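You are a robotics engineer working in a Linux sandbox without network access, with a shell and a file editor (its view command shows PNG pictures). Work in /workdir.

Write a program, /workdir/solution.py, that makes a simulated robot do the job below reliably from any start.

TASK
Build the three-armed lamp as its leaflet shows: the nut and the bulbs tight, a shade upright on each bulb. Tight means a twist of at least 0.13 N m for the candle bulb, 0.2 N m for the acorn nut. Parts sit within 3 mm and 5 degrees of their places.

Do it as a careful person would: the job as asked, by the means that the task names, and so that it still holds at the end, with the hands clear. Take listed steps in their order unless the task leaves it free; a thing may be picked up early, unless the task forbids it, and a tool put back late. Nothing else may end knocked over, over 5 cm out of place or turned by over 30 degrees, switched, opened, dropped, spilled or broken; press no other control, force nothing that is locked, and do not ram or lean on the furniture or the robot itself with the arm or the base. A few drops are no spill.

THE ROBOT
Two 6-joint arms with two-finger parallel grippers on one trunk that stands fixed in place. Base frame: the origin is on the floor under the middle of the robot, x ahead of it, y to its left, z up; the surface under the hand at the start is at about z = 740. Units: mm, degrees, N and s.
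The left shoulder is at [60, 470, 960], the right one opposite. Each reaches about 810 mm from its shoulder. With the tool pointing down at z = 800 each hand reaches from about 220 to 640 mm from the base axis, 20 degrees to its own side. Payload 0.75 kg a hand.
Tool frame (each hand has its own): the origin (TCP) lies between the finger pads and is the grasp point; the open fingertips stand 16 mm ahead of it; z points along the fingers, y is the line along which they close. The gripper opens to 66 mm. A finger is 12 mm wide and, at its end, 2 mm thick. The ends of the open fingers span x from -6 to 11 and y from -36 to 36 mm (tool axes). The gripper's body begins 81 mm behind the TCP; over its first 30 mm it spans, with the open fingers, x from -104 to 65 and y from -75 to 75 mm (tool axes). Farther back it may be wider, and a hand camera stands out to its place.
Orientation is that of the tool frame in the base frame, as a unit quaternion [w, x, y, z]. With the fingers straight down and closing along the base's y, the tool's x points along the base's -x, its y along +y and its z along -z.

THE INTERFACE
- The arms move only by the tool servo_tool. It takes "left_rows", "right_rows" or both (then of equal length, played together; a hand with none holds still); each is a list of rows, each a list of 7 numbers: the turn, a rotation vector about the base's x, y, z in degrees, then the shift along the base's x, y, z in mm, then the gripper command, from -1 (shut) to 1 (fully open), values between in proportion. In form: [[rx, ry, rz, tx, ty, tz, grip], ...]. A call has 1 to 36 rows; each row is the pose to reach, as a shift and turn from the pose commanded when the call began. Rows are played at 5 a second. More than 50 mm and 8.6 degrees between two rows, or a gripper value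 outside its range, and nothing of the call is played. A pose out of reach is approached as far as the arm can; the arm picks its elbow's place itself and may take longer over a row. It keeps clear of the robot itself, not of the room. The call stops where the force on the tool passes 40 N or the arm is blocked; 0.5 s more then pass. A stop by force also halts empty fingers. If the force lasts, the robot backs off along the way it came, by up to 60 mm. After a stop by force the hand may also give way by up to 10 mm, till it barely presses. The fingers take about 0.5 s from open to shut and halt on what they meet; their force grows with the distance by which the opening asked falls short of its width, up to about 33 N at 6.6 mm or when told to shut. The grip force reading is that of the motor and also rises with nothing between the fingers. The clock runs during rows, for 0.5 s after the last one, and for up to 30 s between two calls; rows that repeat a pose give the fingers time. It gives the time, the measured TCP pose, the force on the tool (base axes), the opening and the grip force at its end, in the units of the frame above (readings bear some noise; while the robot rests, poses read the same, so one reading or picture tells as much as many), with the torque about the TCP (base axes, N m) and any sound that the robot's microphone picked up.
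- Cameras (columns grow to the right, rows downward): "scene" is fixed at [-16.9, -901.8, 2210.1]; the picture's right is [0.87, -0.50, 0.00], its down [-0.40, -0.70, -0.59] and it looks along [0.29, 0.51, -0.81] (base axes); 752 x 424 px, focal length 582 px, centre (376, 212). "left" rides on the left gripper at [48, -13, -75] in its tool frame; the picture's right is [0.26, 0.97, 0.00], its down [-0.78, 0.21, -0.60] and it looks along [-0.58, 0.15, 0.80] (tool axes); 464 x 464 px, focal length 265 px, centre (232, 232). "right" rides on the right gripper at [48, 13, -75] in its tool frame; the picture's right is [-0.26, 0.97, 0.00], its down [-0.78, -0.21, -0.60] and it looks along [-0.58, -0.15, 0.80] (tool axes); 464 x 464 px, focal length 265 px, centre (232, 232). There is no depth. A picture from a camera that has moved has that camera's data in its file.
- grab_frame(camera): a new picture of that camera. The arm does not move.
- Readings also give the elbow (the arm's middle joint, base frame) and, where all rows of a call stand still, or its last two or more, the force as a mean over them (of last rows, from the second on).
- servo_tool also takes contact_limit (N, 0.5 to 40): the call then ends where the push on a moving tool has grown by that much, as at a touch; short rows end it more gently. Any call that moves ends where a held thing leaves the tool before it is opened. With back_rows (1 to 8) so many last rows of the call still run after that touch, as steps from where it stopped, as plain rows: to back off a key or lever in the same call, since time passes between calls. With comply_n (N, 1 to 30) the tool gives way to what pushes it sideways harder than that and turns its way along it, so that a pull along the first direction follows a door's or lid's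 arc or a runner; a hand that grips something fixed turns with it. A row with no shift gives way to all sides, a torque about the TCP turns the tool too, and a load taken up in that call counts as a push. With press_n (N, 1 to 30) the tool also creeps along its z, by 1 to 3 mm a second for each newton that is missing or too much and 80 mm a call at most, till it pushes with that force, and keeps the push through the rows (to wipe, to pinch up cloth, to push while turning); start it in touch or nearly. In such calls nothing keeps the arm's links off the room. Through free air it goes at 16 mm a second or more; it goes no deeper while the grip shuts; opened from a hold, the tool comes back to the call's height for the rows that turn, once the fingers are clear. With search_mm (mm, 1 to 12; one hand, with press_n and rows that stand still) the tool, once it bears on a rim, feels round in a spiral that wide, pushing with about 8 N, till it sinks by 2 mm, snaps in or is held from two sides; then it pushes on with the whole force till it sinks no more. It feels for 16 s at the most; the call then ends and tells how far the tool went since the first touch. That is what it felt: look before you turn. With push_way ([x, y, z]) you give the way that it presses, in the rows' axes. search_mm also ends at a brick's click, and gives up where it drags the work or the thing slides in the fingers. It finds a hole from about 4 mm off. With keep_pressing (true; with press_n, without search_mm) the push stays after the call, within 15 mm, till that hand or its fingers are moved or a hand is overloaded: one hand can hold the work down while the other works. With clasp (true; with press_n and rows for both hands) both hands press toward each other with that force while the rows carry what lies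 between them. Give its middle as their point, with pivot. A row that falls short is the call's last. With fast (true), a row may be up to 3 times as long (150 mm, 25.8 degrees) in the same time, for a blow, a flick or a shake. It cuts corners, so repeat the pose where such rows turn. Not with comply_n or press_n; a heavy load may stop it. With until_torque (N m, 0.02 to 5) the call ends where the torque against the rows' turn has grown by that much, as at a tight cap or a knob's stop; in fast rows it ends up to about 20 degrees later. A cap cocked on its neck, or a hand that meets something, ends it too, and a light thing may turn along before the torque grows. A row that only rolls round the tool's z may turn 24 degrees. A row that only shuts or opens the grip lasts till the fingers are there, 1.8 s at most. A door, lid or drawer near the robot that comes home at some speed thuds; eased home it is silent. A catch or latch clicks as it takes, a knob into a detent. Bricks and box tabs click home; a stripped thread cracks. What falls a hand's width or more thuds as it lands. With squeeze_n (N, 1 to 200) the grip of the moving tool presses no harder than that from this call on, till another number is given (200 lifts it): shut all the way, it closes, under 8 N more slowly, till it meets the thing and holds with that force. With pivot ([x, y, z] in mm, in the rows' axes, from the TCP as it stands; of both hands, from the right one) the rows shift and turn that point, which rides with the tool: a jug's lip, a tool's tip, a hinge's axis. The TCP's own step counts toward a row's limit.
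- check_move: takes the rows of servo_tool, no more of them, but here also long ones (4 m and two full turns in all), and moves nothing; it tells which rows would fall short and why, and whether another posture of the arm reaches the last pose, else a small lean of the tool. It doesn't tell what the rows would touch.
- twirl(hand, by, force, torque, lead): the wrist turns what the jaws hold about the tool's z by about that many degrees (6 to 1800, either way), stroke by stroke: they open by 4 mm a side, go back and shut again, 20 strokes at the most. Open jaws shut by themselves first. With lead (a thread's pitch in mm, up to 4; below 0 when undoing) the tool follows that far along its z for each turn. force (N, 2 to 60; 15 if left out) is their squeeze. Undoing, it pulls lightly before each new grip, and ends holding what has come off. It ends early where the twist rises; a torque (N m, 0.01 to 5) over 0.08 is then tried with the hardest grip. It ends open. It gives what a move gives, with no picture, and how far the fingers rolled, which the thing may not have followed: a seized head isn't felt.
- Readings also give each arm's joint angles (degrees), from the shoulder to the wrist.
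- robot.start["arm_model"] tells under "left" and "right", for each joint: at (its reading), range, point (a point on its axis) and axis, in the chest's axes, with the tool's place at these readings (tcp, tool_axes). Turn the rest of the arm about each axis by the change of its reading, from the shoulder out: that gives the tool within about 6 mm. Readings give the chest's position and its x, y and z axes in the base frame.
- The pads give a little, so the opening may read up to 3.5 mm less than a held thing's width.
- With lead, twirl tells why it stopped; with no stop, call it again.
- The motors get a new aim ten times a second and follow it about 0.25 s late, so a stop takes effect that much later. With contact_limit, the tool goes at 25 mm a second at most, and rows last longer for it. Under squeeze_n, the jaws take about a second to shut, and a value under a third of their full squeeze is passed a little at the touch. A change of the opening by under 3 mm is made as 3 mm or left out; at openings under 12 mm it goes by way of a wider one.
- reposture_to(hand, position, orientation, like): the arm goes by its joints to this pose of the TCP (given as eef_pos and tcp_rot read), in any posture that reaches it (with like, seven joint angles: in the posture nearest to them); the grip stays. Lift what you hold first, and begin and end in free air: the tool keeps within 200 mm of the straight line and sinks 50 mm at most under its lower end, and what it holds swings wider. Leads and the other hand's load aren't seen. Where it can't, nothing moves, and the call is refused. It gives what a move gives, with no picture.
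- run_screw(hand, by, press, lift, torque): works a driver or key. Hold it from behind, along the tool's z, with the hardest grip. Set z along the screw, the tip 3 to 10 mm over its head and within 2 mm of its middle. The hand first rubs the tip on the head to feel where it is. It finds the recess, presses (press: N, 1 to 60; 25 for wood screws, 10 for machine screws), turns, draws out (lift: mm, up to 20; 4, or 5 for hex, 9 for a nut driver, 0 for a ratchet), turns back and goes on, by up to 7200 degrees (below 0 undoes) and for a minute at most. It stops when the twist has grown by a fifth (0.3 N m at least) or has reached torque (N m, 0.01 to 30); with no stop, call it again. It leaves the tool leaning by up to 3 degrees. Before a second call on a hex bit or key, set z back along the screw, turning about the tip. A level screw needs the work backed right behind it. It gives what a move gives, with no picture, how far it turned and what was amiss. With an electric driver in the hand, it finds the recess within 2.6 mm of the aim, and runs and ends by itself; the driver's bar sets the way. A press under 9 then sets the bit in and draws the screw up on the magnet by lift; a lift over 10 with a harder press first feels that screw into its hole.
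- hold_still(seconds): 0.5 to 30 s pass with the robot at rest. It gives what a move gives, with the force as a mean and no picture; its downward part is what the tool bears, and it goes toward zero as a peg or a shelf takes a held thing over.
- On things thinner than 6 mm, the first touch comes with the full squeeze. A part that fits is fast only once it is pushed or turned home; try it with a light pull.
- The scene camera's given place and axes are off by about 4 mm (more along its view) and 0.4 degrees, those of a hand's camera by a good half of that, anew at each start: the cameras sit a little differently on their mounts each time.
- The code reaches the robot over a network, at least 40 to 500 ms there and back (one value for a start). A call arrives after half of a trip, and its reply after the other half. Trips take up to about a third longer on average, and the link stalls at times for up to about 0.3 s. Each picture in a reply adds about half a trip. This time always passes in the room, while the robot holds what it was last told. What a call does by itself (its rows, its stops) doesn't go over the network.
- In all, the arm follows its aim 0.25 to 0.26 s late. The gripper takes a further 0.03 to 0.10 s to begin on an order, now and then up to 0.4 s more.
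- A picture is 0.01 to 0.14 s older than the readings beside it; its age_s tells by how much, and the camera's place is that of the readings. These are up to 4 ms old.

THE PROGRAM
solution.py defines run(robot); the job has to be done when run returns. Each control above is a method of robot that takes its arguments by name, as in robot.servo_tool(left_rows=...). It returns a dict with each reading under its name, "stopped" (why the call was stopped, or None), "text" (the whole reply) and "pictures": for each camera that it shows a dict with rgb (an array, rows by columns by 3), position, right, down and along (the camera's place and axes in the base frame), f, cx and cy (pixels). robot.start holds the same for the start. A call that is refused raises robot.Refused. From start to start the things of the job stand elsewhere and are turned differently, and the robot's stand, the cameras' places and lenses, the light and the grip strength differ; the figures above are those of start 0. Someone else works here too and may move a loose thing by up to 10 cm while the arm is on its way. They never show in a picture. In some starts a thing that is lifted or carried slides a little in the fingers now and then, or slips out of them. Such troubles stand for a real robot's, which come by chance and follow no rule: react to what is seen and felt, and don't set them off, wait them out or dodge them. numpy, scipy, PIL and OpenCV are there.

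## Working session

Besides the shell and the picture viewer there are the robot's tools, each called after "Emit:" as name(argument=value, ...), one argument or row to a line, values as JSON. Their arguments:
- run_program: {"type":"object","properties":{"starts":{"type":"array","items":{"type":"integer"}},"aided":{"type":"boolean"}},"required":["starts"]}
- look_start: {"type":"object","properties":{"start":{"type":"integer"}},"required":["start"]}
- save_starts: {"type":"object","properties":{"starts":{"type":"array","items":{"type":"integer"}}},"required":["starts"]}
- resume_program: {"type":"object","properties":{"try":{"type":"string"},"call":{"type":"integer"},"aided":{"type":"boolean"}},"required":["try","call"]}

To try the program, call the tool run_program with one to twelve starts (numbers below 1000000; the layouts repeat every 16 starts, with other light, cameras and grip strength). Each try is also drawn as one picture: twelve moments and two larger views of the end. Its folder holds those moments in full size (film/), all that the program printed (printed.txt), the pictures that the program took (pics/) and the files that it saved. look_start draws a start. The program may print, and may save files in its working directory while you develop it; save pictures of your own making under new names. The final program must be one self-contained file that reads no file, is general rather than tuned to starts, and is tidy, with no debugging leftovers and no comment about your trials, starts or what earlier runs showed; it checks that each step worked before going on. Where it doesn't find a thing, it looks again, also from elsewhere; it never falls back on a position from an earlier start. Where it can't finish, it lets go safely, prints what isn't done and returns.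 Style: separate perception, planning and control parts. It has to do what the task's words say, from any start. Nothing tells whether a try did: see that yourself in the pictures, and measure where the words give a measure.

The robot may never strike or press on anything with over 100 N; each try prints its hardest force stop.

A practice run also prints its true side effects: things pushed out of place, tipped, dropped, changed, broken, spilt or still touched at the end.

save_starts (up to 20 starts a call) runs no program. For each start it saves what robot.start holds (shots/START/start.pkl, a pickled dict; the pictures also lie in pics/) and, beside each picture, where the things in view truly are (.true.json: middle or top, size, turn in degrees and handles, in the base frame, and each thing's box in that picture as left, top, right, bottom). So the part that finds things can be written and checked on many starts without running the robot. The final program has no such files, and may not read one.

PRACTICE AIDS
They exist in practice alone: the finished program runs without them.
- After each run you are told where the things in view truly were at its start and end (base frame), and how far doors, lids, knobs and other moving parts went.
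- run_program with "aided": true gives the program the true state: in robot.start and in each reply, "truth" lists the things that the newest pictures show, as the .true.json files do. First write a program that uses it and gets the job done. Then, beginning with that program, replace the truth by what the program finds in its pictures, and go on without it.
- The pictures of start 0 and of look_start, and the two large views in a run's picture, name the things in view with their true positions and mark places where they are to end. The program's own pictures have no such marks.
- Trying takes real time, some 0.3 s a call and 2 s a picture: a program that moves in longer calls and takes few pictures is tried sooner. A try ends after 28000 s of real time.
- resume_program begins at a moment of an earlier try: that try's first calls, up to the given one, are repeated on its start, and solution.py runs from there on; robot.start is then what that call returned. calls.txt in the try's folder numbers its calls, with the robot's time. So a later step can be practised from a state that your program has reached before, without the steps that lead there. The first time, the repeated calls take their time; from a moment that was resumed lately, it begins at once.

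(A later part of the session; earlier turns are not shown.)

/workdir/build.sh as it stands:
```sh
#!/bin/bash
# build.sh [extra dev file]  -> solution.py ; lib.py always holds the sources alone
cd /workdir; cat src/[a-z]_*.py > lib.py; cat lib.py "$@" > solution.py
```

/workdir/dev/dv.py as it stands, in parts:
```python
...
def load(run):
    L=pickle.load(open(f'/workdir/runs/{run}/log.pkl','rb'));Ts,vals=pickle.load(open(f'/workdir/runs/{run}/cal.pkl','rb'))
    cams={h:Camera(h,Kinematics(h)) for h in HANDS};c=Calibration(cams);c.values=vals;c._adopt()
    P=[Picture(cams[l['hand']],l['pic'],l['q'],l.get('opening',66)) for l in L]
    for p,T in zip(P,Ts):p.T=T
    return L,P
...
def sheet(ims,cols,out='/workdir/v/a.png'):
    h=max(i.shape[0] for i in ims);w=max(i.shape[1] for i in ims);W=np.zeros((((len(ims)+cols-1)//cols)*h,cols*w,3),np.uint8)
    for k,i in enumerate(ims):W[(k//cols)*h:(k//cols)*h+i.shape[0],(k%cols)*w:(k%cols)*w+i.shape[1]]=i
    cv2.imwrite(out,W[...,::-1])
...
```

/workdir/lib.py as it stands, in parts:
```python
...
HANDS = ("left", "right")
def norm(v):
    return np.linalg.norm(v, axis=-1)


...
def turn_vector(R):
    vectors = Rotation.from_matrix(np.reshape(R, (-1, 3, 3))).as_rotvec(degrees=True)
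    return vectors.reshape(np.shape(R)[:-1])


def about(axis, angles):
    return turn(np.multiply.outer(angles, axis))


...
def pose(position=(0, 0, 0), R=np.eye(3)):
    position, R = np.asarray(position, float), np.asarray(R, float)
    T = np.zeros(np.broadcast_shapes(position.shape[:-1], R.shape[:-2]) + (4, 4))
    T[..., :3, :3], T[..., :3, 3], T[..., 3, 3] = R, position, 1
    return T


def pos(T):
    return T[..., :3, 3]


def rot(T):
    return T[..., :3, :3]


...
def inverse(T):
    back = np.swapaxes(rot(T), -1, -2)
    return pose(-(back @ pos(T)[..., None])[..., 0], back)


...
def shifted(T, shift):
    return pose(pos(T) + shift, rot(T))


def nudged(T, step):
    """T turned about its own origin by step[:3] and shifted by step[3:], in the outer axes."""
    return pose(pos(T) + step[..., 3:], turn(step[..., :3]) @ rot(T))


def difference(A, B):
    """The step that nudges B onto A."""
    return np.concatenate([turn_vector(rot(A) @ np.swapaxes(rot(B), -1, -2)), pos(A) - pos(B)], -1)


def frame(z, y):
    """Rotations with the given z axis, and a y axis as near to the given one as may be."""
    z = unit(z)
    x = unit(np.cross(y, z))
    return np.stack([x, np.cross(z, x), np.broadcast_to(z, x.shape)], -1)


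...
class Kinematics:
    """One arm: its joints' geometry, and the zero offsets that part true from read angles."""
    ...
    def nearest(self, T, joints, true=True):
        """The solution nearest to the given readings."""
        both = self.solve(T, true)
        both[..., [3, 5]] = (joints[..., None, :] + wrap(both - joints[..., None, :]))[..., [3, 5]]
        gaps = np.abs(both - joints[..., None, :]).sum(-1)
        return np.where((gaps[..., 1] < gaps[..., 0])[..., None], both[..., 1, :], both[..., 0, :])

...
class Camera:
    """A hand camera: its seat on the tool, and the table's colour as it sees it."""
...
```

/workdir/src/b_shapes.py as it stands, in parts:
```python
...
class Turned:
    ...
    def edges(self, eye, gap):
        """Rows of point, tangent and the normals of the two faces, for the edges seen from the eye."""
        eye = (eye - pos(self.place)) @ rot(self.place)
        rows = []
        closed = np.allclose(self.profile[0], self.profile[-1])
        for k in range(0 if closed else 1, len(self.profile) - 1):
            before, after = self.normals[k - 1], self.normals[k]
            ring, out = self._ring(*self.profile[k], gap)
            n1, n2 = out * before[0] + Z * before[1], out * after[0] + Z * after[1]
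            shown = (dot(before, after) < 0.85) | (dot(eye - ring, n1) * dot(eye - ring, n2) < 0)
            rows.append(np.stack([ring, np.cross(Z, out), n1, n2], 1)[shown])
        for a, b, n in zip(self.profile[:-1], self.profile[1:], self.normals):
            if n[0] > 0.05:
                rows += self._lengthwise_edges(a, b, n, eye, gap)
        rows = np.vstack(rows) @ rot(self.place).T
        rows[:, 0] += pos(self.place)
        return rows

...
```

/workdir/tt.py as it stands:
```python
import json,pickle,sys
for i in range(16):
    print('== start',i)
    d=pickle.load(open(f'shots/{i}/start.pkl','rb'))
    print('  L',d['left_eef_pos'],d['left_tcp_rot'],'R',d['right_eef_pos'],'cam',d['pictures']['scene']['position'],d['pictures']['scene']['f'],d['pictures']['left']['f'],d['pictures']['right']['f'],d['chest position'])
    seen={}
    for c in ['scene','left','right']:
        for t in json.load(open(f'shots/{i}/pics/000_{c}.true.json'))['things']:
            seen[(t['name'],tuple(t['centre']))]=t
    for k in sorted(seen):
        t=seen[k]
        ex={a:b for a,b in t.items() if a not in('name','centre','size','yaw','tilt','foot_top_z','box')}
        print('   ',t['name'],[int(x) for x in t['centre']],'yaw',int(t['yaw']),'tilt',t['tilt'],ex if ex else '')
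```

View /workdir/start0/pics/000_scene.png

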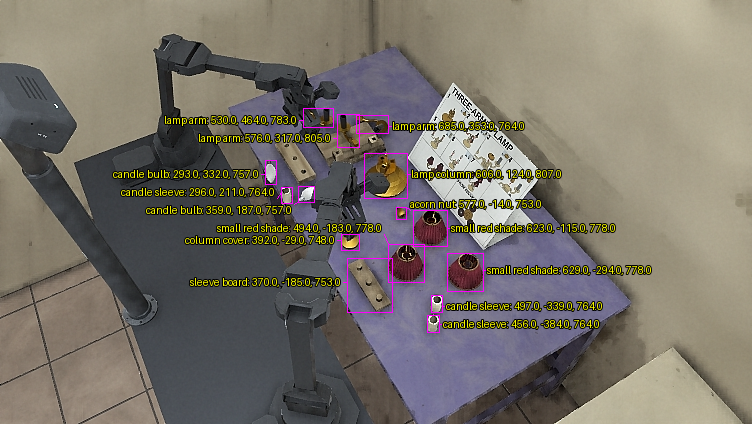

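```bash
cd /workdir && python tt.py | tail -n +147 | grep -v "^  L"; python - <<'E'
import json,glob
f=sorted(glob.glob('shots/4/**/*.true.json',recursive=True));print(f)
d=json.load(open(f[-1]));print(json.dumps(d)[:3500])
E
ls runs/004_start4; cat runs/004_start4/printed.txt | tail -30
```

```text
    acorn nut [343, -18, 753] yaw -97 tilt 90 
    candle bulb [409, 415, 757] yaw 35 tilt 103 
    candle bulb [570, 411, 757] yaw -34 tilt 103 
    candle bulb [635, -3, 757] yaw 174 tilt 103 
    candle sleeve [313, -81, 764] yaw 45 tilt 0 
    candle sleeve [367, -382, 764] yaw 70 tilt 0 
    candle sleeve [533, -288, 764] yaw -101 tilt 0 
    column cover [454, -133, 748] yaw -178 tilt 0 
    lamp arm [444, 269, 805] yaw 90 tilt 1 
    lamp arm [510, 269, 805] yaw 90 tilt 1 
    lamp arm [512, 136, 783] yaw -14 tilt 4 
    lamp column [487, 8, 807] yaw -95 tilt 0 
    sleeve board [320, -235, 753] yaw -90 tilt 0 
    small red shade [431, -292, 778] yaw -92 tilt 0 
    small red shade [538, -428, 778] yaw 93 tilt 0 
    small red shade [573, -167, 778] yaw 64 tilt 0 
== start 9
    acorn nut [259, 108, 753] yaw -108 tilt 90 
    candle bulb [328, 335, 789] yaw -87 tilt 0 
    candle bulb [363, 480, 757] yaw 18 tilt 103 
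    candle bulb [378, 63, 757] yaw 104 tilt 103 
    candle sleeve [355, 122, 764] yaw -10 tilt 0 
    candle sleeve [443, -214, 764] yaw 168 tilt 0 
    candle sleeve [510, -440, 764] yaw -55 tilt 0 
    column cover [329, -22, 748] yaw 123 tilt 0 
    lamp arm [427, -38, 783] yaw 90 tilt 4 
    lamp arm [508, 372, 758] yaw -151 tilt 79 
    lamp arm [583, 248, 768] yaw 153 tilt 80 
    lamp column [578, 5, 807] yaw -100 tilt 0 
    sleeve board [320, -235, 753] yaw -90 tilt 0 
    small red shade [378, -429, 778] yaw -2 tilt 0 
    small red shade [577, -231, 778] yaw -103 tilt 0 
    small red shade [621, -408, 778] yaw 76 tilt 0 
== start 10
    acorn nut [438, 107, 753] yaw -164 tilt 90 
    candle bulb [301, 281, 757] yaw 169 tilt 103 
    candle bulb [306, 458, 757] yaw -11 tilt 103 
    candle bulb [358, 119, 757] yaw -62 tilt 103 
    candle sleeve [323, -91, 764] yaw -66 tilt 0 
    candle sleeve [492, 50, 764] yaw -134 tilt 0 
    candle sleeve [580, 0, 764] yaw 34 tilt 0 
    column cover [360, 42, 748] yaw 5 tilt 0 
    lamp arm [487, 490, 760] yaw 11 tilt 73 
    lamp arm [583, 101, 756] yaw -67 tilt 105 
    lamp arm [684, 440, 783] yaw -79 tilt 4 
    lamp column [463, 240, 807] yaw -9 tilt 0 
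    sleeve board [370, -85, 753] yaw -90 tilt 0 
    small red shade [479, -88, 778] yaw -176 tilt 0 
    small red shade [623, -99, 778] yaw -163 tilt 0 
    small red shade [637, -282, 778] yaw 89 tilt 0 
== start 11
    acorn nut [307, -100, 753] yaw -93 tilt 90 
    candle bulb [352, 139, 757] yaw -68 tilt 103 
    candle bulb [352, 436, 789] yaw -94 tilt 0 
    candle bulb [459, 186, 757] yaw 80 tilt 103 
    candle sleeve [311, -259, 764] yaw 52 tilt 0 
    candle sleeve [315, -52, 764] yaw -87 tilt 0 
    candle sleeve [508, -91, 764] yaw -99 tilt 0 
    column cover [344, 54, 748] yaw 72 tilt 0 
    lamp arm [484, 478, 783] yaw 7 tilt 4 
    lamp arm [545, 395, 766] yaw -72 tilt 104 
    lamp arm [597, 221, 764] yaw -20 tilt 60 
    lamp column [536, 32, 807] yaw -179 tilt 0 
    sleeve board [370, -185, 753] yaw -90 tilt 0 
    small red shade [478, -260, 778] yaw -84 tilt 0 
    small red shade [543, -419, 778] yaw -143 tilt 0 
    small red shade [638, -195, 778] yaw 68 tilt 0 
== start 12
    acorn nut [364, 87, 753] yaw 75 tilt 90 
    arm rack [440, 273, 767] yaw 95 tilt 0 
    candle bulb [367, 506, 757] yaw 10 tilt 103 
    candle bulb [400, 418, 757] yaw 101 tilt 103 
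    candle bulb [596, 67, 757] yaw 30 tilt 103 
    candle sleeve [217, -171, 764] yaw 158 tilt 0 
    candle sleeve [311, 70, 764] yaw 144 tilt 0 
    candle sleeve [476, -301, 764] yaw 6 tilt 0 
    column cover [387, -220, 748] yaw 122 tilt 0 
    lamp arm [374, 273, 805] yaw 95 tilt 1 
    lamp arm [440, 279, 805] yaw 95 tilt 1 
    lamp arm [561, 322, 784] yaw 51 tilt 6 
    lamp column [463, -27, 807] yaw -94 tilt 0 
    small red shade [413, -408, 778] yaw 91 tilt 0 
    small red shade [569, -181, 778] yaw 6 tilt 0 
    small red shade [619, -357, 778] yaw -5 tilt 0 
== start 13
    acorn nut [431, -153, 753] yaw -77 tilt 90 
    bulb rack [385, 240, 751] yaw -90 tilt 0 
    candle bulb [353, -53, 757] yaw 100 tilt 103 
    candle bulb [493, 359, 757] yaw -72 tilt 103 
    candle bulb [640, 73, 757] yaw 25 tilt 103 
    candle sleeve [325, -132, 764] yaw 50 tilt 0 
    candle sleeve [393, 57, 764] yaw 73 tilt 0 
    column cover [314, 77, 748] yaw -89 tilt 0 
    lamp arm [464, 279, 767] yaw -137 tilt 81 
    lamp arm [532, 88, 783] yaw -171 tilt 4 
    lamp arm [664, 230, 799] yaw -158 tilt 4 
    lamp column [560, -120, 807] yaw 85 tilt 0 
    sleeve board [358, -337, 753] yaw -69 tilt 0 
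    small red shade [485, -328, 778] yaw -92 tilt 0 
    small red shade [609, -295, 778] yaw 179 tilt 0 
    small red shade [615, -518, 778] yaw -119 tilt 0 
== start 14
    acorn nut [286, -363, 753] yaw 116 tilt 90 
    candle bulb [298, 67, 757] yaw -130 tilt 103 
    candle bulb [409, 60, 757] yaw -108 tilt 103 
    candle bulb [533, 427, 757] yaw -129 tilt 103 
    candle sleeve [269, -217, 764] yaw -106 tilt 0 
    candle sleeve [395, -410, 764] yaw -167 tilt 0 
    candle sleeve [422, -187, 764] yaw 24 tilt 0 
    column cover [306, -74, 748] yaw -17 tilt 0 
    lamp arm [335, 465, 783] yaw -145 tilt 4 
    lamp arm [478, 171, 764] yaw -20 tilt 60 
    lamp arm [596, 327, 766] yaw -119 tilt 104 
    lamp column [574, -35, 807] yaw -18 tilt 0 
    sleeve board [315, -221, 753] yaw -78 tilt 0 
    small red shade [430, -300, 778] yaw -90 tilt 0 
    small red shade [564, -223, 778] yaw -71 tilt 0 
    small red shade [648, -410, 778] yaw 26 tilt 0 
== start 15
    acorn nut [647, 33, 753] yaw 172 tilt 90 
    candle bulb [307, 423, 757] yaw 147 tilt 103 
    candle bulb [527, 500, 757] yaw -32 tilt 103 
    candle bulb [671, 502, 757] yaw -41 tilt 103 
    candle sleeve [363, -265, 764] yaw -51 tilt 0 
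    candle sleeve [393, 14, 764] yaw -40 tilt 0 
    candle sleeve [480, -332, 764] yaw 106 tilt 0 
    column cover [354, 156, 748] yaw 65 tilt 0 
    lamp arm [358, 167, 759] yaw 140 tilt 77 
    lamp arm [536, 360, 772] yaw 97 tilt 105 
    lamp arm [664, 321, 763] yaw -29 tilt 88 
    lamp column [524, 113, 807] yaw -82 tilt 0 
    sleeve board [355, -91, 753] yaw -90 tilt 0 
    small red shade [460, -213, 778] yaw -177 tilt 0 
    small red shade [595, -64, 778] yaw 103 tilt 0 
    small red shade [740, -363, 778] yaw 165 tilt 0 
['shots/4/pics/000_left.true.json', 'shots/4/pics/000_right.true.json', 'shots/4/pics/000_scene.true.json']
{"time_s": 0.0, "things": [{"name": "lamp column", "centre": [420.0, 50.0, 807.0], "size": [140.0, 140.0, 133.0], "yaw": -90.0, "tilt": 0, "foot_top_z": [740.0, 873.0], "box": [329, 191, 367, 236]}, {"name": "lamp arm", "centre": [394.0, 426.0, 756.0], "size": [120.0, 46.0, 89.0], "yaw": 31.0, "tilt": 105, "foot_top_z": [714.0, 798.0], "box": [272, 135, 294, 165]}, {"name": "small red shade", "centre": [474.0, -107.0, 778.0], "size": [104.0, 104.0, 75.0], "yaw": -7.0, "tilt": 0, "foot_top_z": [740.0, 815.0], "box": [381, 221, 411, 255]}, {"name": "lamp arm", "centre": [502.0, 182.0, 783.0], "size": [120.0, 46.0, 89.0], "yaw": 162.0, "tilt": 4, "foot_top_z": [735.0, 832.0], "box": [329, 165, 364, 183]}, {"name": "candle sleeve", "centre": [291.0, -350.0, 764.0], "size": [28.0, 27.0, 48.0], "yaw": -16.0, "tilt": 0, "foot_top_z": [740.0, 788.0], "box": [393, 319, 404, 336]}, {"name": "small red shade", "centre": [614.0, -303.0, 778.0], "size": [104.0, 104.0, 75.0], "yaw": -119.0, "tilt": 0, "foot_top_z": [740.0, 815.0], "box": [453, 238, 488, 274]}, {"name": "lamp arm", "centre": [630.0, 300.0, 763.0], "size": [120.0, 46.0, 89.0], "yaw":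 103.0, "tilt": 62, "foot_top_z": [721.0, 804.0], "box": [342, 123, 370, 155]}, {"name": "candle sleeve", "centre": [489.0, -224.0, 764.0], "size": [28.0, 27.0, 48.0], "yaw": -72.0, "tilt": 0, "foot_top_z": [740.0, 788.0], "box": [418, 251, 428, 268]}, {"name": "small red shade", "centre": [393.0, -239.0, 778.0], "size": [104.0, 104.0, 75.0], "yaw": -87.0, "tilt": 0, "foot_top_z": [740.0, 815.0], "box": [385, 263, 419, 299]}, {"name": "column cover", "centre": [307.0, 63.0, 748.0], "size": [52.0, 49.0, 16.0], "yaw": -99.0, "tilt": 0, "foot_top_z": [740.0, 756.0], "box": [311, 224, 327, 240]}, {"name": "candle bulb", "centre": [318.0, 166.0, 757.0], "size": [35.0, 35.0, 90.0], "yaw": 119.0, "tilt": 103, "foot_top_z": [725.0, 789.0], "box": [292, 198, 315, 217]}, {"name": "candle bulb", "centre": [221.0, 84.0, 757.0], "size": [35.0, 35.0, 90.0], "yaw": -149.0, "tilt": 103, "foot_top_z": [725.0, 789.0], "box": [282, 228, 301, 250]}, {"name": "candle bulb", "centre": [562.0, 99.0, 757.0], "size": [35.0, 35.0, 90.0], "yaw": 11.0, "tilt": 103, "foot_top_z": [725.0, 789.0], "box": [369, 176, 376, 183]}, {"name": "acorn nut", "centre": [312.0, -58.0, 753.0], "size": [26.0, 26.0, 36.0], "yaw": -46.0, "tilt": 90, "foot_top_z": [740.0, 766.0], "box": [336, 250, 347, 259]}, {"name": "sleeve board", "centre": [270.0, -185.0, 753.0], "size": [170.0, 50.0, 26.0], "yaw": -90.0, "tilt": 0, "foot_top_z": [740.0, 766.0], "box": [333, 274, 381, 319]}, {"name": "arm rack", "centre": [476.0, 314.0, 767.0], "size": [145.0, 200.0, 54.0], "yaw": 88.0, "tilt": 0, "foot_top_z": [740.0, 794.0], "box": [282, 135, 354, 187]}]}
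cal.pkl
calls.txt
film
film.png
free.pkl
log.pkl
log_poses.pkl
pics
printed.txt
solution.py
off [-95.87887445  60.17012496 -16.38812476] [ -34.15470019   17.3029794   135.7268449    52.86522726   56.3997722
 -100.99926987] [ 47.36798284   9.4011618  158.730925   -91.96381317  45.71021677
  77.61472472] [-6.6, 10.6, 0.0, 143.5, 3.2, 55.5, -40.7] ['clock: 101.3', "left hand out of reach, approached as far as the arm can: row 9 (row 9: the arm would meet the robot's body; short by 13.0 mm and 8.0 degrees)", "left joints allow a turn about the tool's z of: [0.0, -60.0]"]
arm0 15 109.7
arm1 12 149.2
off [ -2.0993376    2.98391591 -22.49118324] [  17.33900119   61.3233789    31.78019612   -5.95000822   83.75348139
 -132.14448784] [  17.86233413   52.35863364   49.59617426   -8.08671336   72.42400223
 -101.17049676] [17.4, 55.2, 0.0, 48.2, -7.3, 73.1, -102.3] ['clock: 167.0', "left joints allow a turn about the tool's z of: [70.0, -270.0]"]
arm2 3 167.0
bulb 0 167.0
cover 0 167.0
brack 0 167.0
off [ 2.02588092 -3.22689598 26.78530278] [ 76.78160674  55.42940889  61.68989196 -32.4788048   85.45016108
 117.83775392] [ 80.75216025  41.02991956  93.32757519 -48.07906534  61.59109956
  78.96023583] [80.4, 37.2, 0.0, 94.2, -46.9, 63.4, 76.2] ['clock: 192.2', "right hand out of reach, approached as far as the arm can: row 11 (row 11: the arm would meet the robot's body; short by 9.0 mm and 0.0 degrees)", "right joints allow a turn about the tool's z of: [70.0, 0.0]"]
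off [20.89093184 23.30844127 16.93379799] [ 80.37287605  37.16890778  94.23713537 -46.89425928  63.34316177
  76.27369365] [ 72.28392648  26.27541935 125.62343343 -99.39213232  26.49000519
  88.92858688] [75.4, 30.5, 0.0, 114.3, -79.8, 39.4, 83.6] ['clock: 193.9', "right hand out of reach, approached as far as the arm can: row 5 (row 5: the arm would meet the robot's body; short by 5.0 mm and 4.0 degrees)", "right joints allow a turn about the tool's z of: [90.0, 0.0]"]
nut 12 198.9
off [14.72921755  7.94955238 12.53255211] [ 50.92002295  24.4512145  117.39838572 -22.48763646  66.62957356
 141.09937386] [ 71.78868076   9.89723784 154.98636    -67.75078287  44.3692824
  91.02250972] [68.7, 10.2, 0.0, 148.5, -58.8, 49.8, 98.0] ['clock: 219.9', "right hand out of reach, approached as far as the arm can: row 13 (row 13: the arm would meet the robot's body; short by 3.0 mm and 4.0 degrees)", "right joints allow a turn about the tool's z of: [20.0, 0.0]"]
sleeve 8 225.7
off [ -2.8784212   -1.18533186 -21.47862046] [ 31.82330398  60.71832858  29.81845342  17.64078907  92.06007609
 170.20562751] [ 49.46920358  57.37621154  35.46059375 -12.99798474  88.75901368
 142.45854192] [49.9, 61.2, 0.0, 32.2, -13.7, 91.0, 142.4] ['clock: 248.6', "right joints allow a turn about the tool's z of: [30.0, -310.0]"]
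off [ 3.61746386  1.16041389 20.63127992] [ 35.73081595  33.10738361  80.34828463   5.14011874  57.94388619
 -80.01942708] [ 66.28148395  35.88849412  97.85595512 -59.47071408  56.04879145
  73.6401704 ] [65.2, 33.4, 0.0, 95.8, -54.1, 57.3, 66.5] ['clock: 260.3', "right joints allow a turn about the tool's z of: [100.0, -240.0]"]
shade 10 266.1
```

```bash
cd /workdir && python - <<'E'
s=open('src/b_shapes.py').read()
s=s.replace("        rows = []\n        closed =","        rows = [np.zeros((0, 4, 3))]\n        closed =")
open('src/b_shapes.py','w').write(s)
E
cat > dev/e3.py <<'E'

import pickle,time
np.set_printoptions(precision=2,suppress=True,linewidth=170)
def rd(o,h):
    q=o[h+'_tcp_rot'];return pose(o[h+'_eef_pos'],Rotation.from_quat([*q[1:],q[0]]).as_matrix())
def run(robot):
    t0=time.time();K={h:Kinematics(h) for h in HANDS};cmd={h:rd(robot.start,h) for h in HANDS};log=[];pics=[];grip={'left':1.,'right':1.}
    last=[robot.start]
    def send(h,Ts,tag,**kw):
        rows=[[*map(float,difference(T,cmd[h])),grip[h]] for T in Ts]
        o=robot.servo_tool(**{h+'_rows':rows},**kw);cmd[h]=Ts[-1];last[0]=o
        log.append(dict(tag=tag,h=h,cmd=cmd[h],T=rd(o,h),q=np.delete(o[h+'_joint angles'],2),F=o[h+'_contact_force'],M=o[h+'_torque'],t=o['clock'],text=o['text'],w=o[h+'_grip_width']))
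        if o['stopped'] or 'reach' in o['text']:print(tag,o['text'])
        return o
    def go(h,T,tag,hold=1,step=35):
        d=difference(T,cmd[h]);n=int(max(1,np.ceil(norm(d[:3])/7),np.ceil(norm(d[3:])/step)))
        return send(h,[nudged(cmd[h],d*min(k,n)/n) for k in range(1,n+1+hold)],tag)
    DOWN=np.diag([-1.,1,-1])
    go('right',pose([300,-300,1000],DOWN),'park')
    T0=pose([400,60,960],about(Z,-45)@DOWN)
    go('left',T0,'go',0)
    for k in range(3):send('left',[T0],'hold')
    for name,ax,st in(('z',5,-1.5),('x',3,1.5),('y',4,1.5),('rz',2,0.5),('rx',0,0.5)):
        for s,n in((1,6),(-1,10),(1,4)):
            for k in range(n):send('left',[nudged(cmd['left'],np.eye(6)[ax]*st*s)],name)
    for k in range(4):
        go('left',shifted(T0,[[30,0,30],[0,30,30],[-30,0,30],[0,-30,30]][k]),'away',0);go('left',shifted(T0,[0,0,25]),'above',0);go('left',T0,'down',0,5);send('left',[T0],'hold')
    print('time',time.time()-t0,last[0]['clock'])
    G=pose([380,30,980],frame([0.3,-1,0],X));go('left',G,'show')
    cam=Camera('right',K['right'])
    for g in(1.,-0.3):
      grip['left']=g
      for roll in(0,-90,-180) if g>0 else (-180,-90,0):
        go('left',G@pose(R=about(Z,roll+90)),'show',2)
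        C=pose([300,-90,1130],frame(np.array([375,60,980])-[300,-90,1130],-Z))
        go('right',C@inverse(cam.nominal),'look',2)
        o=robot.grab_frame(camera='right');o2=robot.grab_frame(camera='left')
        pics.append((o['pictures']['right'],o2['pictures']['left'],rd(last[0],'left'),last[0]['left_grip_width']))
    pickle.dump((log,pics),open('log.pkl','wb'))
    print('time',time.time()-t0,last[0]['clock'])
E
./build.sh dev/e3.py
```

```text
(no output)
```

Emit:
run_program(
  starts=[4,8],
  aided=true,
)

```text
start 4: the program ran to its end; ended at 134 s after 146 calls; force stops 0; side effects: none; picture: runs/005_start4/film.png
truly, at the start (base frame, mm): lamp column middle [420.0, 50.0, 807.0], turned -90.0 degrees; lamp arm middle [394.0, 426.0, 756.0], turned 31.0 degrees; small red shade middle [474.0, -107.0, 778.0], turned -7.0 degrees; lamp arm middle [502.0, 182.0, 783.0], turned 162.0 degrees; candle sleeve middle [291.0, -350.0, 764.0], turned -16.0 degrees; small red shade middle [614.0, -303.0, 778.0], turned -119.0 degrees; lamp arm middle [630.0, 300.0, 763.0], turned 103.0 degrees; candle sleeve middle [489.0, -224.0, 764.0], turned -72.0 degrees; small red shade middle [393.0, -239.0, 778.0], turned -87.0 degrees; column cover middle [307.0, 63.0, 748.0], turned -99.0 degrees; candle bulb middle [318.0, 166.0, 757.0], turned 119.0 degrees; candle bulb middle [221.0, 84.0, 757.0], turned -149.0 degrees; candle bulb middle [562.0, 99.0, 757.0], turned 11.0 degrees; acorn nut middle [312.0, -58.0, 753.0], turned -46.0 degrees; sleeve board middle [270.0, -185.0, 753.0], turned -90.0 degrees; arm rack middle [476.0, 314.0, 767.0], turned 88.0 degrees
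truly, at the end (base frame, mm): lamp column middle [420.0, 50.0, 807.0], turned -90.0 degrees; lamp arm middle [394.0, 426.0, 756.0], turned 31.0 degrees; small red shade middle [474.0, -107.0, 778.0], turned -7.0 degrees; lamp arm middle [502.0, 182.0, 783.0], turned 162.0 degrees; candle sleeve middle [291.0, -350.0, 764.0], turned -16.0 degrees; small red shade middle [614.0, -303.0, 778.0], turned -119.0 degrees; lamp arm middle [630.0, 300.0, 763.0], turned 103.0 degrees; candle sleeve middle [489.0, -224.0, 764.0], turned -72.0 degrees; small red shade middle [393.0, -239.0, 778.0], turned -87.0 degrees; column cover middle [307.0, 63.0, 748.0], turned -99.0 degrees; candle bulb middle [318.0, 166.0, 757.0], turned 119.0 degrees; candle bulb middle [221.0, 84.0, 757.0], turned -149.0 degrees; candle bulb middle [562.0, 99.0, 757.0], turned 11.0 degrees; acorn nut middle [312.0, -58.0, 753.0], turned -46.0 degrees; sleeve board middle [270.0, -185.0, 753.0], turned -90.0 degrees; arm rack middle [476.0, 314.0, 767.0], turned 88.0 degrees
time 104.65471506118774 101.6
show clock: 106.6
left_eef_pos: [377.0, 29.1, 980.2]
left_tcp_rot: [0.618, 0.526, 0.483, -0.328]
left_contact_force: [-2.3, 1.2, 1.2]
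left_torque: [-0.06, 0.06, 0.0]
left_grip_width: 66.1
left_grasp_force: 0.1
left_joint angles: [42.9, 22.6, 0.0, 117.2, 139.6, 55.9, -174.9]
left_elbow: [185.0, 354.0, 1214.0]
left hand out of reach, approached as far as the arm can: row 4 (row 4: joint 6 at its end (1 is at the shoulder); short by 1.0 mm and 7.0 degrees)
right_eef_pos: [300.1, -300.3, 1001.7]
right_tcp_rot: [0.003, 0.001, 1.0, 0.002]
right_contact_force: [-0.3, -0.3, 0.1]
right_torque: [-0.04, -0.01, -0.01]
right_grip_width: 66.1
right_grasp_force: 0.0
right_joint angles: [35.2, -11.2, 0.0, 113.7, 0.0, 77.3, 35.2]
right_elbow: [60.2, -469.8, 1265.8]
left joints allow a turn about the tool's z of: [0.0, -350.0]
chest position: [0.2, -0.0, 960.1]
chest axes: [[1.0, 0.0, 0.0], [0.0, 1.0, 0.0], [0.0, 0.0, 1.0]]
time 150.44180846214294 134.0

start 8: the program ran to its end; ended at 159 s after 146 calls; force stops 0; side effects: none; picture: runs/005_start8/film.png
truly, at the start (base frame, mm): lamp column middle [487.0, 8.0, 807.0], turned -95.0 degrees; lamp arm middle [444.0, 269.0, 805.0], turned 90.0 degrees; candle sleeve middle [533.0, -288.0, 764.0], turned -101.0 degrees; small red shade middle [573.0, -167.0, 778.0], turned 64.0 degrees; lamp arm middle [510.0, 269.0, 805.0], turned 90.0 degrees; candle sleeve middle [313.0, -81.0, 764.0], turned 45.0 degrees; small red shade middle [538.0, -428.0, 778.0], turned 93.0 degrees; lamp arm middle [512.0, 136.0, 783.0], turned -14.0 degrees; candle sleeve middle [367.0, -382.0, 764.0], turned 70.0 degrees; small red shade middle [431.0, -292.0, 778.0], turned -92.0 degrees; column cover middle [454.0, -133.0, 748.0], turned -178.0 degrees; candle bulb middle [409.0, 415.0, 757.0], turned 35.0 degrees; candle bulb middle [570.0, 411.0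, 757.0], turned -34.0 degrees; candle bulb middle [635.0, -3.0, 757.0], turned 174.0 degrees; acorn nut middle [343.0, -18.0, 753.0], turned -97.0 degrees; sleeve board middle [320.0, -235.0, 753.0], turned -90.0 degrees
truly, at the end (base frame, mm): lamp column middle [487.0, 8.0, 807.0], turned -95.0 degrees; lamp arm middle [444.0, 269.0, 805.0], turned 90.0 degrees; candle sleeve middle [533.0, -288.0, 764.0], turned -101.0 degrees; small red shade middle [573.0, -167.0, 778.0], turned 64.0 degrees; lamp arm middle [510.0, 269.0, 805.0], turned 90.0 degrees; small red shade middle [538.0, -428.0, 778.0], turned 93.0 degrees; lamp arm middle [512.0, 136.0, 783.0], turned -14.0 degrees; candle sleeve middle [367.0, -382.0, 764.0], turned 70.0 degrees; small red shade middle [431.0, -292.0, 778.0], turned -92.0 degrees; column cover middle [454.0, -133.0, 748.0], turned -178.0 degrees; candle bulb middle [409.0, 415.0, 757.0], turned 35.0 degrees; candle bulb middle [570.0, 411.0, 757.0], turned -34.0 degrees; candle bulb middle [635.0, -3.0, 757.0], turned 174.0 degrees; acorn nut middle [343.0, -18.0, 753.0], turned -97.0 degrees; arm rack middle [510.0, 263.0, 767.0], turned 90.0 degrees; bulb rack middle [335.0, 290.0, 751.0], turned -90.0 degrees
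time 122.84629726409912 120.7
show clock: 126.0
left_eef_pos: [376.3, 29.2, 979.3]
left_tcp_rot: [0.617, 0.526, 0.485, -0.328]
left_contact_force: [-1.0, 1.8, 0.0]
left_torque: [-0.07, 0.05, 0.0]
left_grip_width: 65.9
left_grasp_force: 0.0
left_joint angles: [42.9, 22.6, 0.0, 117.3, 139.6, 55.9, -174.7]
left_elbow: [185.1, 353.8, 1214.1]
left hand out of reach, approached as far as the arm can: row 4 (row 4: joint 6 at its end (1 is at the shoulder); short by 2.0 mm and 7.0 degrees)
right_eef_pos: [299.6, -299.2, 1001.9]
right_tcp_rot: [-0.001, 0.0, 1.0, 0.002]
right_contact_force: [0.1, -0.6, 0.6]
right_torque: [0.0, -0.02, 0.0]
right_grip_width: 65.9
right_grasp_force: 0.1
right_joint angles: [35.2, -11.0, 0.0, 113.4, 0.3, 77.6, 35.1]
right_elbow: [61.1, -469.0, 1266.0]
left joints allow a turn about the tool's z of: [0.0, -350.0]
chest position: [0.0, 0.2, 960.1]
chest axes: [[1.0, 0.0, 0.0], [0.0, 1.0, 0.0], [0.0, 0.0, 1.0]]
time 170.51036858558655 157.7
```

```bash
cd /workdir; ls runs
```

```text
002_start0
003_start4
004_start4
005_start4
005_start8
```

```bash
cd /workdir; cat > dev/an3.py <<'E'
from dev.dv import *
log,pics=pickle.load(open(f'runs/{sys.argv[1]}/log.pkl','rb'))
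K=Kinematics('left');prev=None
for l in log:
    if l['h']!='left':continue
    qm=K.nearest(l['T'],l['q']);qc=K.nearest(l['cmd'],l['q'])
    print(l['tag'].ljust(5),round(l['t'],1),'cmd',pos(l['cmd']),'e',difference(l['T'],l['cmd']),'dq',qm-qc,'F',l['F'])
E
python -m dev.an3 005_start4 | sed 's/  */ /g' | awk 'NR<=66 || NR>104' | cut -c1-175
```

```text
go 3.6 cmd [400. 60. 960.] e [-0.13 1.17 0.33 -3.1 1.1 -0.3 ] dq [-0.19 -0.17 0.37 0.99 0.45 0.15] F [-5.9, 6.3, -1.8]
hold 4.3 cmd [400. 60. 960.] e [-0.18 1.07 0.23 -2.9 1. -0.2 ] dq [-0.18 -0.21 0.42 0.93 0.34 0.05] F [-5.2, 5.9, -2.0]
hold 5.1 cmd [400. 60. 960.] e [-0.18 1.07 0.23 -2.8 1. -0.2 ] dq [-0.19 -0.19 0.39 0.93 0.35 0.04] F [-5.7, 6.1, -1.8]
hold 5.9 cmd [400. 60. 960.] e [-0.18 1.07 0.23 -2.7 1. -0.2 ] dq [-0.2 -0.17 0.35 0.93 0.36 0.04] F [-4.6, 4.9, -1.8]
z 6.7 cmd [400. 60. 958.5] e [-0.13 1.17 0.23 -2.5 0.8 0.1 ] dq [-0.22 0.01 -0.03 0.99 0.66 0.01] F [-5.2, 6.9, -1.9]
z 7.5 cmd [400. 60. 957.] e [-0.42 0.79 0.23 -1.5 -0.5 1.5 ] dq [-0.17 0.02 -0.32 0.87 0.48 0.06] F [1.2, -0.5, 1.0]
z 8.2 cmd [400. 60. 955.5] e [-0.37 0.9 0.23 -1.4 -0.3 0.2 ] dq [-0.21 0.09 -0.2 0.93 0.39 0.01] F [2.1, -2.2, 2.4]
z 9.0 cmd [400. 60. 954.] e [-0.37 0.9 0.23 -1.4 -0.2 1.5 ] dq [-0.22 0.07 -0.4 0.93 0.62 0. ] F [0.6, -0.2, 0.2]
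z 9.8 cmd [400. 60. 952.5] e [-0.37 0.9 0.23 -1. -0.6 2.7 ] dq [-0.22 0.22 -0.9 0.93 0.97 -0. ] F [2.1, -2.0, 2.0]
z 10.7 cmd [400. 60. 951.] e [-0.33 1. 0.23 -1.4 0. 1.5 ] dq [-0.25 0.12 -0.49 0.98 0.76 -0.04] F [1.0, -1.2, 2.0]
z 11.5 cmd [400. 60. 952.5] e [-0.33 1. 0.23 -1.4 0. -0.1 ] dq [-0.25 0.13 -0.21 0.98 0.47 -0.04] F [-1.1, 1.0, 0.1]
z 12.3 cmd [400. 60. 954.] e [-0.18 1.07 0.23 -1.8 0.6 0.1 ] dq [-0.24 0.08 -0.15 0.93 0.62 -0.02] F [-5.9, 5.9, -2.0]
z 13.1 cmd [400. 60. 955.5] e [-0.13 1.17 0.23 -1.9 1. -0.8 ] dq [-0.28 0.08 0.02 0.99 0.55 -0.06] F [-5.5, 5.0, -2.0]
z 13.8 cmd [400. 60. 957.] e [-0.13 1.17 0.23 -1.9 1. -2.2 ] dq [-0.28 0.08 0.28 0.99 0.28 -0.06] F [-3.9, 4.8, -0.5]
z 14.6 cmd [400. 60. 958.5] e [ 0.12 1.19 0.23 -2.5 0.9 -1.9 ] dq [-0.17 0.2 0.02 0.84 0.64 0.06] F [-4.1, 6.7, -1.8]
z 15.4 cmd [400. 60. 960.] e [-0.18 1.07 0.23 -1.8 0.8 -0.8 ] dq [-0.26 0.04 0.1 0.93 0.41 -0.02] F [-2.8, 3.7, -1.1]
z 16.2 cmd [400. 60. 961.5] e [ 0.12 1.19 0.23 -2.3 1.1 -1.5 ] dq [-0.2 0.19 -0.04 0.84 0.7 0.04] F [-4.1, 6.1, -1.7]
z 17.0 cmd [400. 60. 963.] e [-0.13 1.17 0.23 -2.1 0.9 -1.5 ] dq [-0.26 0.06 0.19 0.99 0.4 -0.02] F [-5.8, 5.7, -2.5]
z 17.8 cmd [400. 60. 964.5] e [-0.18 1.07 0.23 -1.6 0.4 0.1 ] dq [-0.25 0.17 -0.31 0.93 0.69 0.01] F [-4.8, 6.2, -1.9]
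z 18.5 cmd [400. 60. 966.] e [-0.13 1.17 0.08 -1.8 0.6 -1.2 ] dq [-0.26 0.18 -0.08 0.99 0.55 -0.16] F [-5.5, 6.2, -2.5]
z 19.3 cmd [400. 60. 964.5] e [-0.13 1.17 0.23 -1.7 0.6 0.3 ] dq [-0.27 0.21 -0.42 0.99 0.86 -0.02] F [-3.0, 3.5, 0.1]
z 20.1 cmd [400. 60. 963.] e [-0.37 0.9 0.23 -1.1 -0.1 1.8 ] dq [-0.25 0.12 -0.55 0.93 0.72 -0. ] F [-0.8, 1.1, 0.2]
z 20.9 cmd [400. 60. 961.5] e [-0.52 0.84 0.18 -0.6 -0.5 3.1 ] dq [-0.28 0.15 -0.85 0.98 0.84 -0.08] F [0.4, -1.0, 1.3]
z 21.7 cmd [400. 60. 960.] e [-0.57 0.73 0.18 -0.4 -1. 4.3 ] dq [-0.24 0.2 -1.17 0.92 1. -0.04] F [-0.3, 0.1, 0.5]
x 22.4 cmd [401.5 60. 960. ] e [-0.52 0.84 0.18 -1.9 -0.9 3.3 ] dq [-0.15 -0.01 -0.62 0.98 0.76 0.06] F [-1.0, 1.7, 0.4]
x 23.2 cmd [403. 60. 960.] e [-0.13 1.17 0.08 -3.3 -0.9 -0.1 ] dq [-0.04 0.25 -0.41 0.99 0.81 0.06] F [-5.9, 6.3, -2.1]
x 24.0 cmd [404.5 60. 960. ] e [-0.18 1.07 0.08 -3.2 -0.7 0.9 ] dq [-0.04 0.12 -0.38 0.93 0.81 0.06] F [-5.1, 6.0, -0.5]
x 24.8 cmd [406. 60. 960.] e [-0.33 1. 0.08 -2.8 -0.7 0.6 ] dq [-0.09 0.04 -0.17 0.98 0.53 0.01] F [-5.5, 6.7, -2.1]
x 25.6 cmd [407.5 60. 960. ] e [-0.33 1. 0.08 -3.9 -1. 0.4 ] dq [ 0.02 -0.11 0.13 0.98 0.38 0.13] F [-5.0, 5.7, -1.4]
x 26.4 cmd [409. 60. 960.] e [-0.33 1. 0.08 -4.3 -0.4 0.5 ] dq [ 0.01 -0.33 0.51 0.98 0.23 0.12] F [-5.7, 6.7, -2.1]
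x 27.1 cmd [407.5 60. 960. ] e [-0.42 0.79 0.08 -1.9 -1.1 0.2 ] dq [-0.09 0.09 -0.2 0.87 0.3 0.01] F [0.9, -2.3, 1.6]
x 27.9 cmd [406. 60. 960.] e [-0.13 1.17 0.08 -1.1 -0.2 -3.1 ] dq [-0.26 0.51 -0.31 0.98 0.46 -0.16] F [4.0, -4.1, 0.7]
x 28.7 cmd [404.5 60. 960. ] e [-0.13 1.17 0.08 0.4 -0.2 -3.2 ] dq [-0.38 0.8 -0.81 0.98 0.67 -0.29] F [4.0, -3.3, 0.7]
x 29.5 cmd [403. 60. 960.] e [ 0.1 1.45 0.08 0.8 0.6 -6.1 ] dq [-0.49 1.05 -0.7 1.04 0.67 -0.4 ] F [4.9, -5.5, 2.0]
x 30.3 cmd [401.5 60. 960. ] e [ 0.4 1.57 0.08 1.9 1.2 -8.8 ] dq [-0.59 1.44 -0.88 0.94 0.76 -0.5 ] F [6.3, -6.6, -0.2]
x 31.1 cmd [400. 60. 960.] e [ 0.45 1.68 0.08 2.8 2. -9.4 ] dq [-0.74 1.53 -0.92 0.99 0.81 -0.66] F [5.9, -7.3, 0.2]
x 31.9 cmd [398.5 60. 960. ] e [ 0.45 1.68 0.08 3.5 2.5 -9.4 ] dq [-0.83 1.54 -0.93 0.99 0.82 -0.75] F [6.8, -7.8, 0.2]
x 32.8 cmd [397. 60. 960.] e [ 0.34 1.72 0.08 2.7 2.5 -9.2 ] dq [-0.81 1.33 -0.59 1.09 0.63 -0.74] F [6.5, -7.1, 1.0]
x 33.6 cmd [395.5 60. 960. ] e [ 0.34 1.72 0.08 2.6 1.7 -9.6 ] dq [-0.75 1.48 -0.77 1.1 0.66 -0.68] F [7.2, -7.3, 0.2]
x 34.4 cmd [394. 60. 960.] e [ 0.45 1.68 0.08 2.4 2.5 -10. ] dq [-0.75 1.32 -0.4 1. 0.5 -0.69] F [7.3, -7.3, 1.0]
x 35.2 cmd [395.5 60. 960. ] e [ 0.45 1.68 0.08 0.8 2.5 -10. ] dq [-0.62 1.03 0.1 1. 0.29 -0.55] F [1.8, -1.8, -1.1]
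x 36.0 cmd [397. 60. 960.] e [ 0.45 1.68 0.08 -1. 2.9 -8.7 ] dq [-0.49 0.61 0.59 1. 0.21 -0.43] F [-1.2, 1.5, -2.1]
x 36.7 cmd [398.5 60. 960. ] e [ 0.06 1.34 0.08 -1.1 1.4 -4.5 ] dq [-0.38 0.4 0.17 0.99 0.34 -0.3 ] F [-2.6, 4.8, -1.3]
x 37.5 cmd [400. 60. 960.] e [ 0.02 1.23 0.08 -2.5 1.2 -3.1 ] dq [-0.23 0.08 0.46 0.94 0.26 -0.15] F [-4.1, 5.1, -1.6]
y 38.3 cmd [400. 61.5 960. ] e [ 0.02 1.23 0.08 -2.4 -0.4 -3. ] dq [-0.13 0.45 -0.22 0.94 0.57 -0.05] F [-1.3, 1.9, -0.6]
y 39.1 cmd [400. 63. 960.] e [ 0.02 1.23 0.08 -2. -1.8 -3.4 ] dq [-0.06 0.83 -0.82 0.94 0.79 0.02] F [3.9, -4.6, 1.2]
y 39.9 cmd [400. 64.5 960. ] e [ 0.1 1.45 0.08 -1.4 -1.6 -6.2 ] dq [-0.16 1.1 -0.76 1.04 0.66 -0.09] F [4.4, -6.3, 1.3]
y 40.6 cmd [400. 66. 960.] e [ 0.3 1.61 0.08 -2.1 -2.4 -8.6 ] dq [-0.05 1.41 -0.84 1.04 0.69 0.01] F [6.7, -7.5, 1.7]
y 41.4 cmd [400. 67.5 960. ] e [ 0.45 1.68 0.08 -1.5 -1.4 -10.1 ] dq [-0.15 1.46 -0.64 0.99 0.6 -0.09] F [6.4, -7.4, 1.5]
y 42.2 cmd [400. 69. 960.] e [ 0.4 1.57 0.08 -1.9 -2.1 -8.9 ] dq [-0.05 1.43 -0.8 0.94 0.69 0.01] F [6.4, -8.1, 1.6]
y 43.0 cmd [400. 67.5 960. ] e [ 0.4 1.57 0.08 -1.9 -0.4 -8.9 ] dq [-0.17 1.07 -0.18 0.94 0.43 -0.11] F [1.3, -1.5, -2.2]
y 43.8 cmd [400. 66. 960.] e [ 0.4 1.57 0.08 -1.9 1.1 -6.9 ] dq [-0.27 0.74 0.03 0.94 0.56 -0.21] F [-2.5, 2.4, -2.4]
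y 44.5 cmd [400. 64.5 960. ] e [ 0.25 1.51 0.08 -1.3 2.1 -5. ] dq [-0.41 0.47 0.13 0.99 0.56 -0.34] F [-3.5, 3.8, -2.6]
y 45.3 cmd [400. 63. 960.] e [ 0.02 1.23 0.08 -0.5 2.8 -2.6 ] dq [-0.51 0.1 0.32 0.93 0.39 -0.43] F [-4.7, 4.6, -1.4]
y 46.1 cmd [400. 61.5 960. ] e [-0.43 1.05 0.08 0.3 3.3 0. ] dq [-0.66 -0.32 0.58 1.08 0.09 -0.59] F [-5.2, 5.5, -1.3]
y 46.9 cmd [400. 60. 960.] e [-0.43 1.05 0.08 1. 3.5 0.7 ] dq [-0.73 -0.24 0.31 1.08 0.28 -0.65] F [-4.0, 6.6, -2.1]
y 47.7 cmd [400. 58.5 960. ] e [-0.43 1.05 0.08 1.1 3.8 0.2 ] dq [-0.76 -0.3 0.5 1.08 0.14 -0.67] F [-5.2, 6.3, -1.9]
y 48.5 cmd [400. 57. 960.] e [-0.43 1.05 0.08 0.8 3.3 0.5 ] dq [-0.7 -0.25 0.36 1.08 0.24 -0.6 ] F [-5.8, 5.7, -2.0]
y 49.2 cmd [400. 55.5 960. ] e [-0.43 1.05 0.08 0.4 3.5 0.3 ] dq [-0.68 -0.38 0.63 1.08 0.09 -0.58] F [-5.9, 6.5, -1.6]
y 50.0 cmd [400. 54. 960.] e [-0.43 1.05 0.08 0.8 3. 0. ] dq [-0.67 -0.2 0.36 1.08 0.18 -0.57] F [-5.9, 6.8, -1.2]
y 50.8 cmd [400. 55.5 960. ] e [-0.48 0.94 0.08 1. 1.2 -0.7 ] dq [-0.55 0.15 -0.14 1.03 0.22 -0.45] F [2.5, -2.6, 1.4]
y 51.6 cmd [400. 57. 960.] e [-0.48 0.94 0.08 0.9 -0.3 -0.9 ] dq [-0.44 0.48 -0.68 1.03 0.44 -0.34] F [0.7, -1.6, -0.2]
y 52.4 cmd [400. 58.5 960. ] e [-0.13 1.17 0.08 0.2 -1.1 -3.5 ] dq [-0.31 0.95 -1.01 0.99 0.71 -0.22] F [3.8, -4.5, 0.9]
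y 53.1 cmd [400. 60. 960.] e [ 0.25 1.51 0.08 -0.7 -1.4 -8.1 ] dq [-0.22 1.37 -0.87 1. 0.67 -0.14] F [5.8, -5.9, 1.5]
rz 53.9 cmd [400. 60. 960.] e [ 0.4 1.57 -0.42 -1. -1. -8.6 ] dq [-0.2 1.38 -0.8 0.95 0.74 -0.62] F [1.1, -1.9, -1.5]
rz 54.7 cmd [400. 60. 960.] e [ 0.43 1.68 -0.45 -1.3 -0.7 -8.4 ] dq [-0.22 1.35 -0.79 1.01 0.85 -0.67] F [1.6, -2.7, -0.2]
away 85.7 cmd [430. 60. 990.] e [-0.15 1.43 0.08 -2.3 0.9 -3.1 ] dq [-0.31 0. 0.62 1.19 0.23 0.04] F [-6.7, 6.0, -2.3]
above 86.4 cmd [400. 60. 985.] e [-0. 1.49 -0.54 2.4 -2.2 -6.2 ] dq [-0.47 2.01 -2.4 1.14 1.36 -0.89] F [5.8, -7.8, 1.3]
down 88.0 cmd [400. 60. 960.] e [ 0.38 1.83 -0.28 -0.2 0.6 -10.4 ] dq [-0.45 1.33 -0.37 1.14 0.51 -0.74] F [6.4, -8.6, 0.7]
hold 88.8 cmd [400. 60. 960.] e [ 0.34 1.72 -0.28 -0.3 0.7 -10.4 ] dq [-0.43 1.19 -0.11 1.09 0.29 -0.72] F [7.1, -8.3, 0.6]
away 89.8 cmd [400. 90. 990.] e [ 0.04 1.6 -0.03 -0.2 -2.9 -8.6 ] dq [-0.22 1.51 -0.92 1.16 0.51 -0.22] F [5.3, -6.6, 1.5]
above 90.8 cmd [400. 60. 985.] e [-0.39 1.15 -0.39 -1.4 2.2 0.5 ] dq [-0.46 -0.32 0.49 1.14 0.28 -0.75] F [-6.1, 6.4, -1.1]
down 92.4 cmd [400. 60. 960.] e [-0.35 1.26 -0.28 -0.2 0.2 -1.2 ] dq [-0.44 0.47 -0.6 1.19 0.68 -0.71] F [3.2, -4.1, 2.2]
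hold 93.1 cmd [400. 60. 960.] e [-0.35 1.26 -0.28 -0.2 0.2 -1.3 ] dq [-0.44 0.47 -0.58 1.19 0.66 -0.71] F [3.5, -3.3, 1.2]
away 94.1 cmd [370. 60. 990.] e [ 0.1 1.45 -0.43 3.2 -1.5 -9.2 ] dq [-0.6 1.71 -1.17 1.08 0.44 -0.99] F [6.1, -6.8, 0.0]
above 94.9 cmd [400. 60. 985.] e [-0.28 1.11 0.18 0.1 1.2 -0.2 ] dq [-0.48 0.28 -0.45 1.04 0.67 -0.19] F [-5.4, 5.9, -2.4]
down 96.5 cmd [400. 60. 960.] e [-0.05 1.38 0.18 1.3 0.1 -3.9 ] dq [-0.52 1.09 -1.18 1.09 0.95 -0.32] F [3.7, -4.6, 1.5]
hold 97.3 cmd [400. 60. 960.] e [-0.05 1.38 0.18 1.3 0.1 -4. ] dq [-0.52 1.09 -1.16 1.09 0.93 -0.32] F [3.8, -4.1, 2.1]
away 98.2 cmd [400. 30. 990.] e [-0.52 0.84 -0.28 2.3 1.5 0.6 ] dq [-0.63 0.62 -1.31 1.02 0.8 -0.63] F [-4.6, 5.9, -2.5]
above 99.2 cmd [400. 60. 985.] e [ 0.15 1.55 -0.03 0.9 -2.3 -7.8 ] dq [-0.33 1.83 -1.77 1.1 1.05 -0.24] F [6.8, -7.9, 0.7]
down 100.8 cmd [400. 60. 960.] e [ 0.38 1.83 0.08 -0.6 -0.3 -10.4 ] dq [-0.36 1.45 -0.59 1.15 0.6 -0.28] F [5.1, -7.9, 0.0]
hold 101.6 cmd [400. 60. 960.] e [ 0.34 1.72 0.08 -0.6 -0.3 -10.2 ] dq [-0.34 1.35 -0.44 1.1 0.46 -0.26] F [6.5, -6.9, 1.9]
show 105.2 cmd [380. 30. 980.] e [ 0.16 0.49 -1.64 -3.3 -2.4 4.2 ] dq [-0.14 -0.51 -0.59 -2.54 -0.44 2.38] F [-0.1, -0.1, 3.0]
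show 106.6 cmd [380. 30. 980.] e [-18.04 68.18 -1.1 -3. -0.9 0.2 ] dq [-0.56 -0.37 -0.59 -3.88 -0.77 73.13] F [-2.3, 1.2, 1.2]
show 115.0 cmd [380. 30. 980.] e [-20.83 65.98 -0.01 2.9 1.5 3. ] dq [-0.23 -0.02 -0.05 0.64 0.55 68.87] F [1.1, -1.2, 1.6]
show 120.0 cmd [380. 30. 980.] e [-19.6 66.98 3.02 3.4 1. -6.7 ] dq [ 0.53 -0.23 0.37 2.11 -2.69 68.54] F [2.9, -2.1, -2.7]
show 122.8 cmd [380. 30. 980.] e [-19.53 67.6 2.9 2.6 1.1 -6.7 ] dq [ 0.49 -0.33 0.42 1.72 -2.76 69.36] F [3.0, -2.4, -2.6]
show 127.8 cmd [380. 30. 980.] e [-20.42 67.27 -0.28 -2.5 -0.2 1.1 ] dq [ 0.25 -0.18 0.36 0.4 0.39 70. ] F [-2.5, 1.3, 0.6]
show 132.8 cmd [380. 30. 980.] e [-17.86 68.68 -0.98 -3.3 -0.2 -3.9 ] dq [-0.64 0.03 -0.42 -3.97 -0.55 73.31] F [-2.3, 1.2, -0.9]
```

```bash
cd /workdir; python - <<'E'
from dev.dv import *
log,pics=pickle.load(open('runs/005_start4/log.pkl','rb'))
sheet([p[0]['rgb'] for p in pics]+[pics[0][1]['rgb'],pics[3][1]['rgb']],4)
for p in pics:print(pos(p[2]),turn_vector(rot(p[2])),p[3],p[0]['position'])
E
```

```text
[377.4  29.2 980.3] [ 69.32  63.66 -43.1 ] 66.1 [ 302.9  -89.2 1127.9]
[382.7  31.5 982.7] [   3.31  110.54 -105.98] 66.1 [ 302.8  -88.5 1128.6]
[383.2  31.  973.4] [ 76.34 -78.47  95.2 ] 66.1 [ 302.7  -88.1 1129. ]
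[382.5  31.1 973.4] [ 76.56 -78.08  94.79] 23.1 [ 302.7  -88.1 1129.3]
[377.6  29.8 981.1] [   3.17  111.7  -106.63] 23.1 [ 302.6  -87.8 1129.5]
[376.9  29.8 976.3] [ 69.46  64.17 -43.44] 23.1 [ 302.7  -87.4 1129.7]
```

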